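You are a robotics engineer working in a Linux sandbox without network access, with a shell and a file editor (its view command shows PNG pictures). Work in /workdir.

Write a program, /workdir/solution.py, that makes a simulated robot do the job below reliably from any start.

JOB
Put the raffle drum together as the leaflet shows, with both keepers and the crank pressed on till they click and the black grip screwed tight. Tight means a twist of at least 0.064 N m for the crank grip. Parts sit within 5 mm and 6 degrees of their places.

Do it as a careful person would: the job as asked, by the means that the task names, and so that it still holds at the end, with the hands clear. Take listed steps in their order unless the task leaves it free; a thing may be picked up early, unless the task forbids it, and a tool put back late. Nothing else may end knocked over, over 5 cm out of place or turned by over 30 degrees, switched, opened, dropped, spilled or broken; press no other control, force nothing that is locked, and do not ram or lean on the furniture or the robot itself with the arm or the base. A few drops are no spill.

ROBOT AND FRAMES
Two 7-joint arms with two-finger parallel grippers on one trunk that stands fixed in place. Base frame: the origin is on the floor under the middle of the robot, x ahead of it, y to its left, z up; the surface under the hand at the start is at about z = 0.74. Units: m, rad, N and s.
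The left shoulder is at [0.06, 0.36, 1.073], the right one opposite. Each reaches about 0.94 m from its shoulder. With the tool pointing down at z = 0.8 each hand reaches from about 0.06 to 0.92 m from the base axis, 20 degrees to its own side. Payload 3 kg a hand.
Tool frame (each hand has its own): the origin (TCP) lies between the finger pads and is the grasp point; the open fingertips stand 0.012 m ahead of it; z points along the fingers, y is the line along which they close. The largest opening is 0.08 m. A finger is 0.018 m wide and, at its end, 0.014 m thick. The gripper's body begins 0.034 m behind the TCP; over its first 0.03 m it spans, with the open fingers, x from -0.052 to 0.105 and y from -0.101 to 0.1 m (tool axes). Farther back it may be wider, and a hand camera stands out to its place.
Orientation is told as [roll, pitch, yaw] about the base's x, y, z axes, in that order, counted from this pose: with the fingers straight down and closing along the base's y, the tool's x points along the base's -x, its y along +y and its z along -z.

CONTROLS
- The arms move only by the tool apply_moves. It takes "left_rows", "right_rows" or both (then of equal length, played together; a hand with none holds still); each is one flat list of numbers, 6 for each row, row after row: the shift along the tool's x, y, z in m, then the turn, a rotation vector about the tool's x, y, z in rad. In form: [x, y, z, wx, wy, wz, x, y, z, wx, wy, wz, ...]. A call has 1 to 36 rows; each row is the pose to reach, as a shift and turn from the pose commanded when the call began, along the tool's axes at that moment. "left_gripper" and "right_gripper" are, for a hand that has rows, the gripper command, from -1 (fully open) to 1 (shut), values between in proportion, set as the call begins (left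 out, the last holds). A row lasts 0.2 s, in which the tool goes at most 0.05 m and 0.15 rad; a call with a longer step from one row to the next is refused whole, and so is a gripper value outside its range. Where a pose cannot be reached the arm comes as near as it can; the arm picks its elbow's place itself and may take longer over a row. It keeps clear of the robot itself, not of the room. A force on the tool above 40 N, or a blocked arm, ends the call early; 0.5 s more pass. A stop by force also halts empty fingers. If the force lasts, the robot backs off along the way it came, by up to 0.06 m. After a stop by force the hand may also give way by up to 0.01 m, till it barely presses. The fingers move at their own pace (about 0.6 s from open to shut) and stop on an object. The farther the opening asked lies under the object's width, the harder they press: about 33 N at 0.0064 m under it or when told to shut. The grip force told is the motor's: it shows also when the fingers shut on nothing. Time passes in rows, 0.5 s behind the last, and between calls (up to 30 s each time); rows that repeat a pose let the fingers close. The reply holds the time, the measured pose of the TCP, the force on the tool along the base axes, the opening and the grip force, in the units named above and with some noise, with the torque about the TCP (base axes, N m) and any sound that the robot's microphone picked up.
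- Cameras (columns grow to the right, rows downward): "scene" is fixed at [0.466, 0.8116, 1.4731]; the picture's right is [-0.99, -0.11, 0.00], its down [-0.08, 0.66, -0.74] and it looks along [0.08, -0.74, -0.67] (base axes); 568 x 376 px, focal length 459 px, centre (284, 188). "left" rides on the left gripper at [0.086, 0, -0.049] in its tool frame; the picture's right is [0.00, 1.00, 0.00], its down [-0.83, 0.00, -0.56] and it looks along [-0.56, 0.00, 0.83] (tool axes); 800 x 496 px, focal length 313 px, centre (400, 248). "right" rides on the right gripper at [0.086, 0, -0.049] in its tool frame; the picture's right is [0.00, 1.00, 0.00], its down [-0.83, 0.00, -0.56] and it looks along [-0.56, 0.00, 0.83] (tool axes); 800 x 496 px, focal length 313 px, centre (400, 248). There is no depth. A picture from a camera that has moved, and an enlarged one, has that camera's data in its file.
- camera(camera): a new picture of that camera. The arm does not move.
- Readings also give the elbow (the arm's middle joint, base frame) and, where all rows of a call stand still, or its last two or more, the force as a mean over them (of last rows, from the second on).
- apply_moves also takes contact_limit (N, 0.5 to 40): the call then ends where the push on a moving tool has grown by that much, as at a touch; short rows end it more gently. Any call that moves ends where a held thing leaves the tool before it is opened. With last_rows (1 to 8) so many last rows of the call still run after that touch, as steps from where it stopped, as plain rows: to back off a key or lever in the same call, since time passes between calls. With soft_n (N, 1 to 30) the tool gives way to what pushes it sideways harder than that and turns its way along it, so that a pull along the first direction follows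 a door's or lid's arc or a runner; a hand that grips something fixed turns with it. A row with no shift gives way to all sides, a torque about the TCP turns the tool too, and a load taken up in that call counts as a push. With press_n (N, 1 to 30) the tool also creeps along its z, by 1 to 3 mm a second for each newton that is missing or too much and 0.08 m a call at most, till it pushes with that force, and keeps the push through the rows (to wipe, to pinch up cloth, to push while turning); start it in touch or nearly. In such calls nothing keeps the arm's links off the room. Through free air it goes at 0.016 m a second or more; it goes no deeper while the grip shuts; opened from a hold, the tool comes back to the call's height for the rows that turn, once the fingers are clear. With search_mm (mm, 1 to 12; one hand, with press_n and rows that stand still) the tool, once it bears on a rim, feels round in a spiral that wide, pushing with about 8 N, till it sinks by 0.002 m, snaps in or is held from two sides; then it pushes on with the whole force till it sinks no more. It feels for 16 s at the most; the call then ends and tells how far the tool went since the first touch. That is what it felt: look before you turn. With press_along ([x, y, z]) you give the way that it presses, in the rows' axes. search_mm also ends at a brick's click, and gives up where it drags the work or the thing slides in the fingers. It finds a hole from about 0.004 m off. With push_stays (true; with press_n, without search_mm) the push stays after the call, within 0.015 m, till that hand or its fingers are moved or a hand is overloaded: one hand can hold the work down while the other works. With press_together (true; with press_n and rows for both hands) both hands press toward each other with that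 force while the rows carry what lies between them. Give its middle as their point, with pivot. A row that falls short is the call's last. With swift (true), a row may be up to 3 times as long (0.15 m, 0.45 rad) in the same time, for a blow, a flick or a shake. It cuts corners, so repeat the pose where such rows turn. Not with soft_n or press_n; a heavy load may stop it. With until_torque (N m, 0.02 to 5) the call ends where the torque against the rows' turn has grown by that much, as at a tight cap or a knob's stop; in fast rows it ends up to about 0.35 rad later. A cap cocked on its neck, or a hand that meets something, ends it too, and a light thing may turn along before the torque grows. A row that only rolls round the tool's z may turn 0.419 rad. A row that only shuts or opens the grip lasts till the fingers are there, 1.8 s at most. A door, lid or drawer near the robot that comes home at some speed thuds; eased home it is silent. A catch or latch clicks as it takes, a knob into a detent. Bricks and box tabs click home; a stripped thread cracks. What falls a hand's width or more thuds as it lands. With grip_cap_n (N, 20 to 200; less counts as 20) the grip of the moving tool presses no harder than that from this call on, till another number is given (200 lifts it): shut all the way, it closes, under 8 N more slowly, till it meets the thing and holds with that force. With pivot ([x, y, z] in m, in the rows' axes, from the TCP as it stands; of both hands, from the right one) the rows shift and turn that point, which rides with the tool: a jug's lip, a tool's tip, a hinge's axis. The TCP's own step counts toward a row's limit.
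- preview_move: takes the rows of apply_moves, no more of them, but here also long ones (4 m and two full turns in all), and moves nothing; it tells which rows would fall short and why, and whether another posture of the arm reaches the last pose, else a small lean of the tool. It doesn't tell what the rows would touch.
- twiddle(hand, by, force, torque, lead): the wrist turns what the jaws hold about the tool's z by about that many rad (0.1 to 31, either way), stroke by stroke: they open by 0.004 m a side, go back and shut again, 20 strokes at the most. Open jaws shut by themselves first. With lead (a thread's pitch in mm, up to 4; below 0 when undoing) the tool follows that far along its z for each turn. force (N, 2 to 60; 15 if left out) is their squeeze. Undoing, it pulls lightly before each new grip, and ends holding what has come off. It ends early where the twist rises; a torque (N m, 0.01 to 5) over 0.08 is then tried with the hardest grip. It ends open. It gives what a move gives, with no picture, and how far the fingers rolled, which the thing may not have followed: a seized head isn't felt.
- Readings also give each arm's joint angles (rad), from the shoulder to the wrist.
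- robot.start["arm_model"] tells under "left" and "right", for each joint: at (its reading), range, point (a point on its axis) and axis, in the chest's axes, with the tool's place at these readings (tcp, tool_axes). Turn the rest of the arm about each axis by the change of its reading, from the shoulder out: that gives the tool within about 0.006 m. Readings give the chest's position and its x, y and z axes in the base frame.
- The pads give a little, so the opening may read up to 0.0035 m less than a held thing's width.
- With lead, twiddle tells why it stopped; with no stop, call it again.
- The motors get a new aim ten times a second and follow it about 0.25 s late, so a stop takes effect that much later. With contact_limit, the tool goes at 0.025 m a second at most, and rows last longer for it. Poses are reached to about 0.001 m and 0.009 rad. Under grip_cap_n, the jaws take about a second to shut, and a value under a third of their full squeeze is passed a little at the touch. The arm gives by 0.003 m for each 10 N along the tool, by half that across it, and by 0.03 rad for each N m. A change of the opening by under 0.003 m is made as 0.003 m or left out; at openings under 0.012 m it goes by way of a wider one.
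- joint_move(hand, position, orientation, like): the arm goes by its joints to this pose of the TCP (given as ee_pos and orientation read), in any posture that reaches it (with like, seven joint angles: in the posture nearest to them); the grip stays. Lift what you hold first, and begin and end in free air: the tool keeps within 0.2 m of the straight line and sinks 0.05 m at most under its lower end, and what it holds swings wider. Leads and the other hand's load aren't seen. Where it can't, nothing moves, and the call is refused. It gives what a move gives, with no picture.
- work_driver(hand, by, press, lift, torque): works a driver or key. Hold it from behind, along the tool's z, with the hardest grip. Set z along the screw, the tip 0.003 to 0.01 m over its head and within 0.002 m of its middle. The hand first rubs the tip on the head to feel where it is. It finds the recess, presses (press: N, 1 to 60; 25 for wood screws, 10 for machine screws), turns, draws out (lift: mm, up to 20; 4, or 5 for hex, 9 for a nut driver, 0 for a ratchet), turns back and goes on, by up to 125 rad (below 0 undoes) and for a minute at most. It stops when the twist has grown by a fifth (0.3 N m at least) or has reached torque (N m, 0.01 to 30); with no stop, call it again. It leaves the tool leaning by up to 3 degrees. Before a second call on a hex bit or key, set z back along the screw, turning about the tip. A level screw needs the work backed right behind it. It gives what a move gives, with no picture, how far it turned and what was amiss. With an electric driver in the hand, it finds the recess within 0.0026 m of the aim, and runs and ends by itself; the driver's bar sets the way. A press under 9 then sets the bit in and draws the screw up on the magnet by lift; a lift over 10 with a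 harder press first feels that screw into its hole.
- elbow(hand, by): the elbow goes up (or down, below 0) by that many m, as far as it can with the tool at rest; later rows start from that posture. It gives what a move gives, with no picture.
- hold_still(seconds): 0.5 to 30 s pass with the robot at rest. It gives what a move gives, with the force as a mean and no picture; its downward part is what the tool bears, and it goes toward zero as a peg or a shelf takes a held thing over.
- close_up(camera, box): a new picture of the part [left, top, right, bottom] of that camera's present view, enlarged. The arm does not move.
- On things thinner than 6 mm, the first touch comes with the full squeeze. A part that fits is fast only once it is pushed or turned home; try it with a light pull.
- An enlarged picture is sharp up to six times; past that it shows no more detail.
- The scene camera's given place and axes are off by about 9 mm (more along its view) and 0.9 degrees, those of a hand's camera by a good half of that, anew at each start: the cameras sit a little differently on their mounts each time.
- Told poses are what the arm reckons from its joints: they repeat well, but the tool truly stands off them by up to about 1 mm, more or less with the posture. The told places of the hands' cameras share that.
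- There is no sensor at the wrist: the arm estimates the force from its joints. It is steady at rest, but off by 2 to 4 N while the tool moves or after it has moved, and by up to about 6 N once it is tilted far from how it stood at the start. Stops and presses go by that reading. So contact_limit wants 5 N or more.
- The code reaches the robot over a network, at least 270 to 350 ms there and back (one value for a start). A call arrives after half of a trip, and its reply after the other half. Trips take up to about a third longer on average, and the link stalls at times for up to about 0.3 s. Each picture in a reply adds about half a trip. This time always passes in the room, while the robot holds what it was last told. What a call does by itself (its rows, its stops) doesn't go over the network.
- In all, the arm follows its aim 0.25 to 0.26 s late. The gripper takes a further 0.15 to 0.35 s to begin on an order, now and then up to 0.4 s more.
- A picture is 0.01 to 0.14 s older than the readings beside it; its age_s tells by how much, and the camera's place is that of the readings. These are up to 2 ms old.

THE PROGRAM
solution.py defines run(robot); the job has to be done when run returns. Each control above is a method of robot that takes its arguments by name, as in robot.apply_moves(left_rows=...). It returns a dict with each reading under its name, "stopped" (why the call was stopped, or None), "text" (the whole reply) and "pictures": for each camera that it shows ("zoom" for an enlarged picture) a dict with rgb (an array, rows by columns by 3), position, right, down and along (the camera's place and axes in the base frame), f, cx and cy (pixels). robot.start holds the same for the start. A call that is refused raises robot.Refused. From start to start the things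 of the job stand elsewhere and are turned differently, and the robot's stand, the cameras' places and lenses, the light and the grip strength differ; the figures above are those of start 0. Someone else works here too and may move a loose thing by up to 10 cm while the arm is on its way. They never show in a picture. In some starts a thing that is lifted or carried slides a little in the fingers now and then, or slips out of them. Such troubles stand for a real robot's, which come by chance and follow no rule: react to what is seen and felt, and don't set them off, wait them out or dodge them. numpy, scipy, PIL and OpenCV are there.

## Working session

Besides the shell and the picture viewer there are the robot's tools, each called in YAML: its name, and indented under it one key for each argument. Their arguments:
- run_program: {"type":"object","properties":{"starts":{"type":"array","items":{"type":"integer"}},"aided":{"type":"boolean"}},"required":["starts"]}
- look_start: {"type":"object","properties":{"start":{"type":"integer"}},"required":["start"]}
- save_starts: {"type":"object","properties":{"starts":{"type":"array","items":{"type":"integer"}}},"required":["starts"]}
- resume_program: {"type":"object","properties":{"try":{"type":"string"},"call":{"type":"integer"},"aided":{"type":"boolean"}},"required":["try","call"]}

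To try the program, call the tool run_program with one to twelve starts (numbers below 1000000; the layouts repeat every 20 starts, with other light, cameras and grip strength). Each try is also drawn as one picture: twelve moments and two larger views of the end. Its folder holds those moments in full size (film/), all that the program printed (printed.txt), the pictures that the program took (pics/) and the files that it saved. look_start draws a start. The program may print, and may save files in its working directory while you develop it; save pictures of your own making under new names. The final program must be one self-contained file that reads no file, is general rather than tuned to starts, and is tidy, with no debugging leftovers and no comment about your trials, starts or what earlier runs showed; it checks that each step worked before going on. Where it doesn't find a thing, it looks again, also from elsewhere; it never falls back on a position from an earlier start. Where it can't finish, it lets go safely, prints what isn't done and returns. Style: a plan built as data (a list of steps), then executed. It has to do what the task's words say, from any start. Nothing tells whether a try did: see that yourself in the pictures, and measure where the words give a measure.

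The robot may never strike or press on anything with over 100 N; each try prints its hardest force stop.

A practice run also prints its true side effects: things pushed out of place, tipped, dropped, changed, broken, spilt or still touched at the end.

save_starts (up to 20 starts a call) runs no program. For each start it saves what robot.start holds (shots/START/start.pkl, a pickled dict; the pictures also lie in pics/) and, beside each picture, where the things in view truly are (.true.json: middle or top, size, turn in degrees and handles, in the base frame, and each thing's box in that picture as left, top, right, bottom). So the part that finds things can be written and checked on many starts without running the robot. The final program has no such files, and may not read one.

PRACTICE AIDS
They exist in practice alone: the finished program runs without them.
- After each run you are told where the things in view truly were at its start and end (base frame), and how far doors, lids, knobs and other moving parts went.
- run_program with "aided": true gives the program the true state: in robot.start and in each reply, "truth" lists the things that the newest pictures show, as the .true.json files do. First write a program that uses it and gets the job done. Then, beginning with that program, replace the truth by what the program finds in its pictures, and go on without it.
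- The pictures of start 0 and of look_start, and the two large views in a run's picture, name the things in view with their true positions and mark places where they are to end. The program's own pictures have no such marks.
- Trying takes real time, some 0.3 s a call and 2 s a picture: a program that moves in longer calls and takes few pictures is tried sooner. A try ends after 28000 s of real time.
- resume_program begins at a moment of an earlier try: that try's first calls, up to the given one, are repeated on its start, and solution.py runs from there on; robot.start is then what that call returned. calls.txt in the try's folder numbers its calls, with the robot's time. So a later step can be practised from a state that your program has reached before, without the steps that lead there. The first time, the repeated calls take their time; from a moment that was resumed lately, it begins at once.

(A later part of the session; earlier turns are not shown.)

```bash
cd /workdir && wc -l dev/m*.py && cat dev/m1_geom.py dev/m2_parts.py
```

```text
   220 dev/m1_geom.py
   207 dev/m2_parts.py
   194 dev/m3_vision.py
   211 dev/m4_arm.py
   201 dev/m5_find.py
   472 dev/m6_plan.py
   132 dev/m7_sight.py
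   415 dev/m8_job.py
    47 dev/m9_main.py
    12 dev/mont.py
  2111 total
"""Puts the raffle drum together with two arms.

The parts are found, and every step is checked, by fitting drawings of the parts to the hand cameras'
pictures. The job itself is the list PLAN at the end of this file.
"""
import copy
import heapq
import itertools
from collections import Counter
from dataclasses import dataclass, field, replace
from functools import cache, cached_property, partial

import cv2
import numpy as np
from scipy.sparse import coo_matrix
from scipy.sparse.csgraph import dijkstra
from scipy.spatial import ConvexHull
from scipy.spatial.transform import Rotation

MM = 0.001
DEG = np.pi / 180
X, Y, Z = np.eye(3)


# ---------------------------------------------------------------- poses and solids

def unit(v):
    v = np.asarray(v, float)
    return v / np.maximum(np.linalg.norm(v, axis=-1, keepdims=True), 1e-12)


def wrap(angle, period=2 * np.pi):
    return (angle + period / 2) % period - period / 2


def pose(position=(0, 0, 0), turn=(0, 0, 0)):
    """A 4x4 pose from a position and a rotation vector or matrix."""
    T = np.eye(4)
    T[:3, :3] = turn if np.ndim(turn) == 2 else cv2.Rodrigues(np.array(turn, float))[0]
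    T[:3, 3] = position
    return T


def frame(position, z, x):
    """The pose with the given z axis whose x axis is nearest to the given one."""
    z = unit(z)
    y = unit(np.cross(z, x))
    return pose(position, np.c_[np.cross(y, z), y, z])


def upright(T):
    return frame(T[:3, 3], Z, T[:3, 0])


def spin(axis, angle):
    return pose(turn=np.asarray(axis, float) * angle)


def inv(T):
    return pose(-T[:3, :3].T @ T[:3, 3], T[:3, :3].T)


def apply(T, points):
    return np.asarray(points, float) @ T[:3, :3].T + T[:3, 3]


def twist(T):
    return np.r_[T[:3, 3], Rotation.from_matrix(T[:3, :3]).as_rotvec()]


def gap(A, B):
    """Distance and angle between two poses."""
    d = twist(inv(A) @ B)
    return np.linalg.norm(d[:3]), np.linalg.norm(d[3:])


def blend(A, B, share):
    d = twist(inv(A) @ B) * share
    return A @ pose(d[:3], d[3:])


def heading(v):
    return np.arctan2(v[1], v[0])


def turns(axis, angles):
    """Rotation matrices about the y (1) or z (2) axis."""
    c, s = np.cos(angles), np.sin(angles)
    R = np.zeros(np.shape(angles) + (3, 3))
    i, j = (axis + 1) % 3, (axis + 2) % 3
    R[..., axis, axis] = 1
    R[..., i, i] = R[..., j, j] = c
    R[..., i, j], R[..., j, i] = -s, s
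    return R


def spread(points, count):
    """The indices of so many points, chosen far apart."""
    chosen, distance = [0], np.full(len(points), np.inf)
    while len(chosen) < min(count, len(points)):
        distance = np.minimum(distance, np.linalg.norm(points - points[chosen[-1]], axis=1))
        chosen.append(distance.argmax())
    return chosen


class Convex:
    """A convex piece, given by its corners and the radius of its edges in mm."""

    def __init__(self, corners, fillet=0.0):
        self.corners, self.fillet = np.asarray(corners, float) * MM, fillet * MM
        hull = ConvexHull(self.corners)
        self.planes = np.unique(hull.equations.round(6) + 0.0, axis=0)
        self.edges = []
        for i, (simplex, others) in enumerate(zip(hull.simplices, hull.neighbors)):
            for k, j in enumerate(others):
                n1, n2 = hull.equations[[i, j], :3]
                if i < j and n1 @ n2 < 0.99999:
                    self.edges.append((*self.corners[np.delete(simplex, k)], n1, n2))

    def distance(self, points):
        return (points @ self.planes[:, :3].T + self.planes[:, 3]).max(-1)

    def blocks(self, eye, points, grow):
        """Which sight lines from the eye to the points pass through the piece."""
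        at_eye = self.planes[:, :3] @ eye + self.planes[:, 3] - grow
        rate = (points - eye) @ self.planes[:, :3].T
        rate[np.abs(rate) < 1e-12] = 1e-12
        t = -at_eye / rate
        enter = np.where(rate < 0, t, 0).max(1).clip(min=0)
        return enter < np.where(rate > 0, t, 1).min(1).clip(max=1)


def box(xs, ys, zs, fillet=0.0):
    return Convex(list(itertools.product(xs, ys, zs)), fillet)


def prism(outline, axis, span, fillet=0.0):
    return Convex([np.insert(np.array(p, float), axis, s) for p in outline for s in span], fillet)


def lathe(profile, axis, centre=(0, 0), sides=32):
    """A turned piece from (place along the axis, radius) pairs."""
    angles = np.arange(sides) * 2 * np.pi / sides
    ring = np.c_[np.cos(angles), np.sin(angles)]
    return Convex(np.vstack([np.insert(ring * r + centre, axis, s, axis=1) for s, r in profile]))


def opening(xs, ys, z, up=1):
    """The four rim edges of a rectangular hole in a face normal to z."""
    corners = np.array([(xs[0], ys[0], z), (xs[1], ys[0], z), (xs[1], ys[1], z), (xs[0], ys[1], z)]) * MM
    return [(a, b, Z * up, Z * up) for a, b in zip(corners, np.roll(corners, -1, 0))]


class Solid:
    """A union of convex pieces, with points along its edges for fitting it to pictures."""

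    def __init__(self, pieces, rims=(), spacing=1.0):
        self.pieces = pieces
        self.corners = np.vstack([p.corners for p in pieces] + [rim[0] for rim in rims])
        self.centre = (self.corners.min(0) + self.corners.max(0)) / 2
        self.half_size = self.corners.max(0) - self.centre
        self.radius = np.linalg.norm(self.corners - self.centre, axis=1).max()
        blocks = []
        for owner, edges in [(p, p.edges) for p in pieces] + [(None, rims)] * bool(rims):
            rows = []
            for a, b, n1, n2 in edges:
                count = max(1 if owner or not pieces else 12, round(np.linalg.norm(b - a) / (spacing * MM)))
                along = (np.arange(count)[:, None] + 0.5) / count
                shape = np.r_[unit(b - a), n1, n2, owner.fillet if owner else 0]
                rows.append(np.c_[a + along * (b - a), np.tile(shape, (count, 1))])
            rows = np.vstack(rows)
            at, n1, n2 = rows[:, :3], rows[:, 6:9], rows[:, 9:12]
            seam = np.zeros(len(rows), bool)
            cos = np.sum(n1 * n2, 1, keepdims=True)
            for other in pieces:
                if owner is not None and other is not owner:
                    for n, m in ((n1, n2), (n2, n1)):
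                        seam |= other.distance(at + 0.05 * MM * (n - unit(m - cos * n))) < 0
            blocks.append(rows[~seam])
        self.at, self.along, self.n1, self.n2, self.fillet = np.hsplit(np.vstack(blocks), (3, 6, 9, 12))
        cos = np.sum(self.n1 * self.n2, 1)
        self.sharp = (cos < 0.8) & (self.fillet[:, 0] < 1.1 * MM) | (cos > 0.999999)

    @cached_property
    def probes(self):
        """Points spread over the edges, for measuring gaps."""
        return np.vstack([self.corners[spread(self.corners, 40)], self.at[spread(self.at, 130)]])

    def distance(self, points):
        return np.min([piece.distance(points) for piece in self.pieces], axis=0)

    def hides(self, eye, points, grow):
        hidden = np.zeros(len(points), bool)
        for piece in self.pieces:
            hidden |= piece.blocks(eye, points, grow)
        return hidden

    def seen_edges(self, eye):
        """Edge points in sight of the eye, their directions, and which of them are outline."""
        sight = unit(eye - self.at)
        c1, c2 = np.sum(sight * self.n1, 1), np.sum(sight * self.n2, 1)
        outline = (c1 > 0) != (c2 > 0)
        chosen = np.flatnonzero(outline | (self.sharp & (np.minimum(c1, c2) > 0.12)))
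        chosen = chosen[~self.hides(eye, self.at[chosen], -0.03 * MM)]
        n1, n2, along, outline = self.n1[chosen], self.n2[chosen], self.along[chosen], outline[chosen]
        across = np.cross(along, sight[chosen])
        outward = unit(np.where(outline[:, None], across * np.sum(across * (n1 + n2), 1, keepdims=True), n1 + n2))
        rounding = outward - (n1 + n2) / (1 + np.sum(n1 * n2, 1, keepdims=True))
        return self.at[chosen] + self.fillet[chosen] * rounding, along, outline


def clearance(solid, T, other, S, enough):
    """The gap between two placed solids, or `enough` if it is wider."""
    M = inv(S) @ T
    if np.linalg.norm(apply(M, solid.centre) - other.centre) < solid.radius + other.radius + enough:
        for body, points in ((other, apply(M, solid.probes)), (solid, apply(inv(M), other.probes))):
            near = np.all(np.abs(points - body.centre) < body.half_size + max(enough, 0), axis=1)
            if near.any():
                enough = min(enough, body.distance(points[near]).min())
    return enough


# ---------------------------------------------------------------- the kit (drawn in mm)

def mirrored(outline):
    return [outline, [(-a, b) for a, b in outline]]


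BASE = Solid([box((-125, 125), (-75, 75), (2, 26), 1)],
             opening((-98.5, -85.5), (-10.5, 30.5), 26) + opening((85.5, 98.5), (-10.5, 30.5), 26)
             + opening((-60.7, 60.7), (-61.6, -54.4), 26), spacing=3)
POST = Solid([prism(outline, 0, (-6, 6), 0.7) for outline in [
    [(-18.5, -18.8), (18.5, -18.8), (20, -17.3), (20, 0), (-20, 0), (-20, -17.3)],
    [(-27, 0), (27, 0), (15, 96), (-15, 96)],
    *mirrored([(4.5, 96), (15, 96), (15, 123.9), (7.1, 123.9), (4.5, 120)])]], spacing=1.5)
SIGN = Solid([prism(sum(mirrored([(60, 0), (60, 32), (57, 35.9), (51, 38.8), (42, 41.6), (30, 43.7), (15, 45.2),
                                  (0, 45.7)]), []), 1, (-3, 3), 0.75)], spacing=1.5)
REST = Solid([box((-30, 30), (-18, 18), (0, 13.5))], spacing=1.5)
SQUARE_END = Solid([box((103, 120), (-2.75, 2.75), (-2.75, 2.75))], spacing=0.5)
HEXAGON = np.array([(np.cos(a), np.sin(a)) for a in np.arange(6) * 60 * DEG])
DRUM = Solid([prism(HEXAGON * 63, 0, (-59.7, -56)), prism(HEXAGON * 63, 0, (56, 59.7)),
              prism(HEXAGON * 61, 0, (-56, 56)),
              lathe([(-85.3, 10.95), (-59.7, 10.95)], 0), lathe([(59.7, 10.95), (85.3, 10.95)], 0),
              lathe([(-103.2, 4), (-85.3, 4)], 0), lathe([(85.3, 4), (103, 4)], 0),
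              *SQUARE_END.pieces], spacing=1.5)
HATCH = Solid([], [edge for x, y in ((41.2, 23.2), (38.8, 20.8)) for up in (1, -1)
                   for edge in opening((-x, x), (-y, y), 54.5, up)])
KEEPER = Solid([box((-8.9, 8.9), (-17.82, 17.82), (0, 16.1), 0.94)],
               opening((-6.4, 6.4), (-15.4, 15.4), 0, up=-1), spacing=0.6)
CRANK = Solid([lathe([(0, 9.96), (18, 9.96)], 2), box((-6.42, 6.42), (-63.75, -7), (0, 9), 1.75),
               lathe([(9, 2.8), (19.2, 2.8), (20, 2)], 2, centre=(0, -55))],
              opening((-3.3, 3.3), (-3.3, 3.3), 18), spacing=0.8)
GRIP_PROFILE = [(0, 9.8), (11, 9.9), (15, 10.45), (25, 12.5), (34.5, 12.5), (39.7, 9)]
GRIP = Solid([lathe(pair, 2, sides=48) for pair in zip(GRIP_PROFILE, GRIP_PROFILE[1:])])


def printed_line(a, b):
    """A line on the leaflet's leaning board, between two points given across and up the board."""
    board = pose((0, -0.0965, 0.0015), X * 63 * DEG)
    return (*apply(board, np.array([(*a, 0.1), (*b, 0.1)]) * MM), board[:3, 2], board[:3, 2])


LEAFLET = Solid([prism([(-96.5, 1.5), (-94, 0), (41, 264.6), (38.3, 266)], 0, (-210, 210))],
                [printed_line((u, 10), (u, 273)) for u in (-67, 67)]
                + [printed_line((-200, v), (200, v)) for v in (98, 186, 273)], spacing=5)


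def pad_outline(side):
    corners = np.array([
        (-7.62, 7.92, -7.21), (-8.41, -0.01, -6.63), (-8.23, -0.16, -0.29), (-8.23, 1.4, 1.99),
        (-8.45, -0.08, 4.41), (-8.15, -0.03, 7.99), (-5.72, -0.15, 10.24), (-2.65, 0.11, 11.21),
        (0.84, 0.75, 10.19), (2.92, -0.26, 10.57), (6.31, -0.09, 10.53), (6.85, 10.36, 10.22),
        (9.18, 9.31, 7.17), (9.28, 9.26, -7.03), (9.56, 7.9, -7.21)])
    corners = (corners + (0.4, 40, 0)) * (1, side, 1) * MM
    return [(a, b, X, X) for a, b in zip(corners, np.roll(corners, -1, 0))]


OPEN_PADS = Solid([], pad_outline(1) + pad_outline(-1), spacing=0.4)
FINGER = Solid([prism(sum(mirrored([(9, -7), (9, 8), (5, 11.5)]), []), 1, (0, 14.5)),
                prism([(7.5, -7), (16, -7), (26.5, -23), (26.5, -35), (11, -35)], 0, (-10.5, 10.5))], spacing=3)
PALM = Solid([
    Convex([(x * sx, y * sy, z) for x, y, z in [(20, 101, -34), (32, 104, -100)]
            for sx in (-1, 1) for sy in (-1, 1)]),
    box((-53, -27), (-19, 19), (-88, -50)),
    prism([(112, -73), (96, -49), (70, -64), (87, -90)], 1, (-21, 21)),
    prism([(80, -70), (85, -85), (30, -105), (30, -90)], 1, (-8, 8))], spacing=8)


def gripper(T, opening):
    return [(PALM, T)] + [(FINGER, T @ side @ pose((0, opening / 2, 0))) for side in HALF_TURNS]


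@dataclass(eq=False)
class Grasp:
    """The tool's pose on a part. Only `final` grasps serve to put the part in its place."""
    G: np.ndarray
    width: float
    opening: float
    cost: float
    final: bool


def pinches(point, approach, camera_sides, width, tilts=(0,), play=16, cost=0.0, final=False):
    """Grasps at a point (mm), for each side that the camera may be on and each tilt about the pads' axis."""
    return [Grasp(frame(np.array(point) * MM, approach, side) @ spin(Y, tilt * DEG), width * MM,
                  (width + play) * MM, cost + abs(tilt - tilts[0]) / 25, final)
            for side in camera_sides for tilt in tilts]


def resting(solid, *ways):
    """The solid's poses on a table, centred on the origin, after turns about y and then x (degrees)."""
    rests = [spin(X, roll * DEG) @ spin(Y, pitch * DEG) for pitch, roll in ways]
    return [pose(-np.r_[apply(T, solid.centre)[:2], apply(T, solid.corners)[:, 2].min()]) @ T for T in rests]


@dataclass(eq=False)
class Kind:
    """A sort of thing: the merit that a sighting of it needs, how it can lie (the usual way first), the turns
    that leave it the same, its grasps, its colour, and how high it is lifted."""
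    name: str
    solid: Solid
    merit: float
    rests: list
    twins: list = field(default_factory=lambda: [pose()])
    grasps: list = field(default_factory=list)
    tone: str = None
    lift: float = 0.05


HALF_TURNS = [pose(), spin(Z, np.pi)]
LEAFLETS = Kind("leaflet", LEAFLET, 0.9, [pose()])
BASES = Kind("base", BASE, 1.35, [pose()])
RESTS = Kind("sign rest", REST, 1.35, [pose()])
POSTS = Kind("post", POST, 1.3, resting(POST, (-90, 0)), HALF_TURNS,
             pinches((0, 0, 114), -Z, [X], 30, (0, 15, -15, 30, -30), final=True)
             + pinches((7.7, 0, 35), -X, [Z, -Z], 46, (0, 20, -20, 35, -35))
             + pinches((7.7, 0, 65), -X, [Z, -Z], 38.5, (0, 20, -20), play=11, cost=1))
SIGNS = Kind("sign", SIGN, 1.7, [pose((0, 0, 0.005)), *resting(SIGN, (0, 90))], HALF_TURNS,
             pinches((0, 0, 36), -Z, [X], 6, (0, 15, -15, 30, -30), final=True)
             + pinches((30, 0, 34), -Z, [X], 6, (0, -20), cost=1, final=True)
             + pinches((-30, 0, 34), -Z, [X], 6, (0, 20), cost=1, final=True)
             + pinches((0, 10.6, 23), -Y, [X, -X], 45.5, (0, 25, -25))
             + pinches((50, 0, 20), -X, [Z, -Z], 6, (0, -30)), "yellow")
DRUMS = Kind("drum", DRUM, 1.0, [pose((0, 0, 0.0546))], [pose()],
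             pinches((-72.7, 0, 4), -Z, [-X], 22, (-20, -30), play=24, final=True)
             + pinches((72.7, 0, 4), -Z, [X], 22, (-20, -30), play=24, final=True), lift=0.09)
KEEPERS = Kind("keeper", KEEPER, 1.75, resting(KEEPER, (0, 0), (180, 0), (90, 0), (0, 90)), HALF_TURNS,
               pinches((0, 0, 13.7), -Z, [X], 35.6, (0, 15, -15, 28, -28), play=14, final=True)
               + pinches((0, 0, 13.7), -Z, [Y], 17.7, (0, 25, -25), play=14)
               + pinches((0, 0, 2.3), Z, [Y], 17.7, (0, 25, -25), play=14)
               + pinches((0, 10, 13.7), -Z, [Y], 17.7, (-30,), play=14, cost=1)
               + pinches((5, 0, 8), -X, [Y, -Y], 16, (0, 25, -25), play=14, cost=1), "yellow")
CRANKS = Kind("crank", CRANK, 1.6, resting(CRANK, (0, 0), (180, -1.8), (90, 3.4), (-90, 3.4)), [pose()],
              pinches((0, 0, 17), -Z, [Y], 19.5, (0, -15, 15, -28, 28), play=14, final=True)
              + pinches((0, 0, 17), -Z, [-Y], 19.5, (0, -15, 15, -28, 28), play=14, cost=1.5, final=True)
              + pinches((0, -30, 4), Z, [Y, -Y], 12.4, (0, 25, -25), play=14)
              + pinches((6, -34, 4.5), -X, [Y, -Y], 9, (0, 30, -30), play=14)
              + pinches((-6, -34, 4.5), X, [Y, -Y], 9, (0, 30, -30), play=14), "yellow")
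GRIPS = Kind("grip", GRIP, 1.75, resting(GRIP, (-84, 0), (0, 0), (180, 0)), [spin(Z, k * 90 * DEG) for k in range(4)],
             pinches((0, 0, 32), -Z, [X], 24, final=True)
             + pinches((3.5, 0, 5), -X, [-Z, Z], 19.5, (0, 20, -20, 32, -32), play=18)
             + pinches((0, 0, 3), Z, [X], 19.5), "black")

POST_HOLDS = (pinches((0, 0, 101), -Z, [X, -X], 31, (0, 8, -8), play=44)
              + pinches((0, 0, 106), -Z, [X, -X], 30, (15, -15, 30, -30), play=44, cost=0.5))
DRUM_HOLDS = sum((pinches((x, 0, 80), -Z, [X, -X], 30, (0, 15, -15, 30, -30), play=0) for x in (-40, 0)), [])
CRANK_HOLDS = pinches((0, 0, 18), -Z, [Y, -Y], 19.5, play=14)


@dataclass(eq=False)
class Joint:
    """How a part goes onto its host: down the z axis of one of the seats, the last `depth` mm of it in touch.

    It slides to within `short` mm of the seat without force, from no farther off than `catch` (mm along x and y).
    `play` is how far it may sit off its seat (mm and degrees). `guide` is the hole or pin that takes it."""
    part: Kind
    host: Kind
    seats: list
    depth: float
    short: float
    catch: tuple
    play: tuple
    guide: Solid = None
    fastening: str = "loose"
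    steadied: bool = False


MORTISE = Joint(POSTS, BASES, [pose((x, 0.01, 0.026)) for x in (-0.092, 0.092)], depth=19, short=4, catch=(0.6, 1.3),
                play=(1, 1, 0.6, 0.5, 1.5, 0.7), guide=Solid([], opening((-6.5, 6.5), (-20.5, 20.5), 0), 0.5))
SLOT = Joint(SIGNS, BASES, [pose((0, -0.058, 0.017))], depth=9, short=4, catch=(0.6, 0.5),
             play=(1, 1, 0.6, 3, 1, 1), guide=Solid([], opening((-60.7, 60.7), (-3.6, 3.6), 9), 0.5))
FORKS = Joint(DRUMS, BASES, [pose((0, 0.01, 0.126))], depth=35, short=5, catch=(0.8, 2),
              play=(1, 1, 0.6, 15, 0.1, 0.1))
FORK_TOP = Joint(KEEPERS, POSTS, [pose((0, 0, 0.113))], depth=11, short=5, catch=(1.1, 1.1),
                 play=(0.5, 0.5, 0.6, 1, 1, 1), fastening="click")
SQUARE = Joint(CRANKS, DRUMS, [frame((0.103, 0, 0), X, Y)], depth=17, short=7, catch=(0.7, 0.7),
               play=(1, 1, 0.6, 0.3, 0.3, 10), guide=Solid([box((-2.75, 2.75), (-2.75, 2.75), (0, 17))], spacing=0.5),
               fastening="click", steadied=True)
STUD = Joint(GRIPS, CRANKS, [pose((0, -0.055, 0.009))], depth=11, short=6.5, catch=(0.7, 0.7),
             play=(0.3, 0.3, 2, 0.3, 0.3, 0.01), fastening="thread", steadied=True)
JOINT_OF = {joint.part: joint for joint in (MORTISE, SLOT, FORKS, FORK_TOP, SQUARE, STUD)}


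@dataclass(eq=False)
class Thing:
    """A thing and its place: on the table, in an arm's fingers or on its host (the `parent`); None if unknown."""
    kind: Kind
    place: np.ndarray = None
    parent: object = None
    joint: Joint = None
    seat: np.ndarray = None

    @property
    def T(self):
        return self.place if self.parent is None else self.parent.T @ self.place

    @T.setter
    def T(self, T):
        self.place = T if self.parent is None else inv(self.parent.T) @ T

    @property
    def body(self):
        return self.kind.solid, self.T

    def lay(self, T):
        """Notes that the thing lies loose at T or, with None, that it is lost."""
        self.place, self.parent, self.joint, self.seat = T, None, None, None
```

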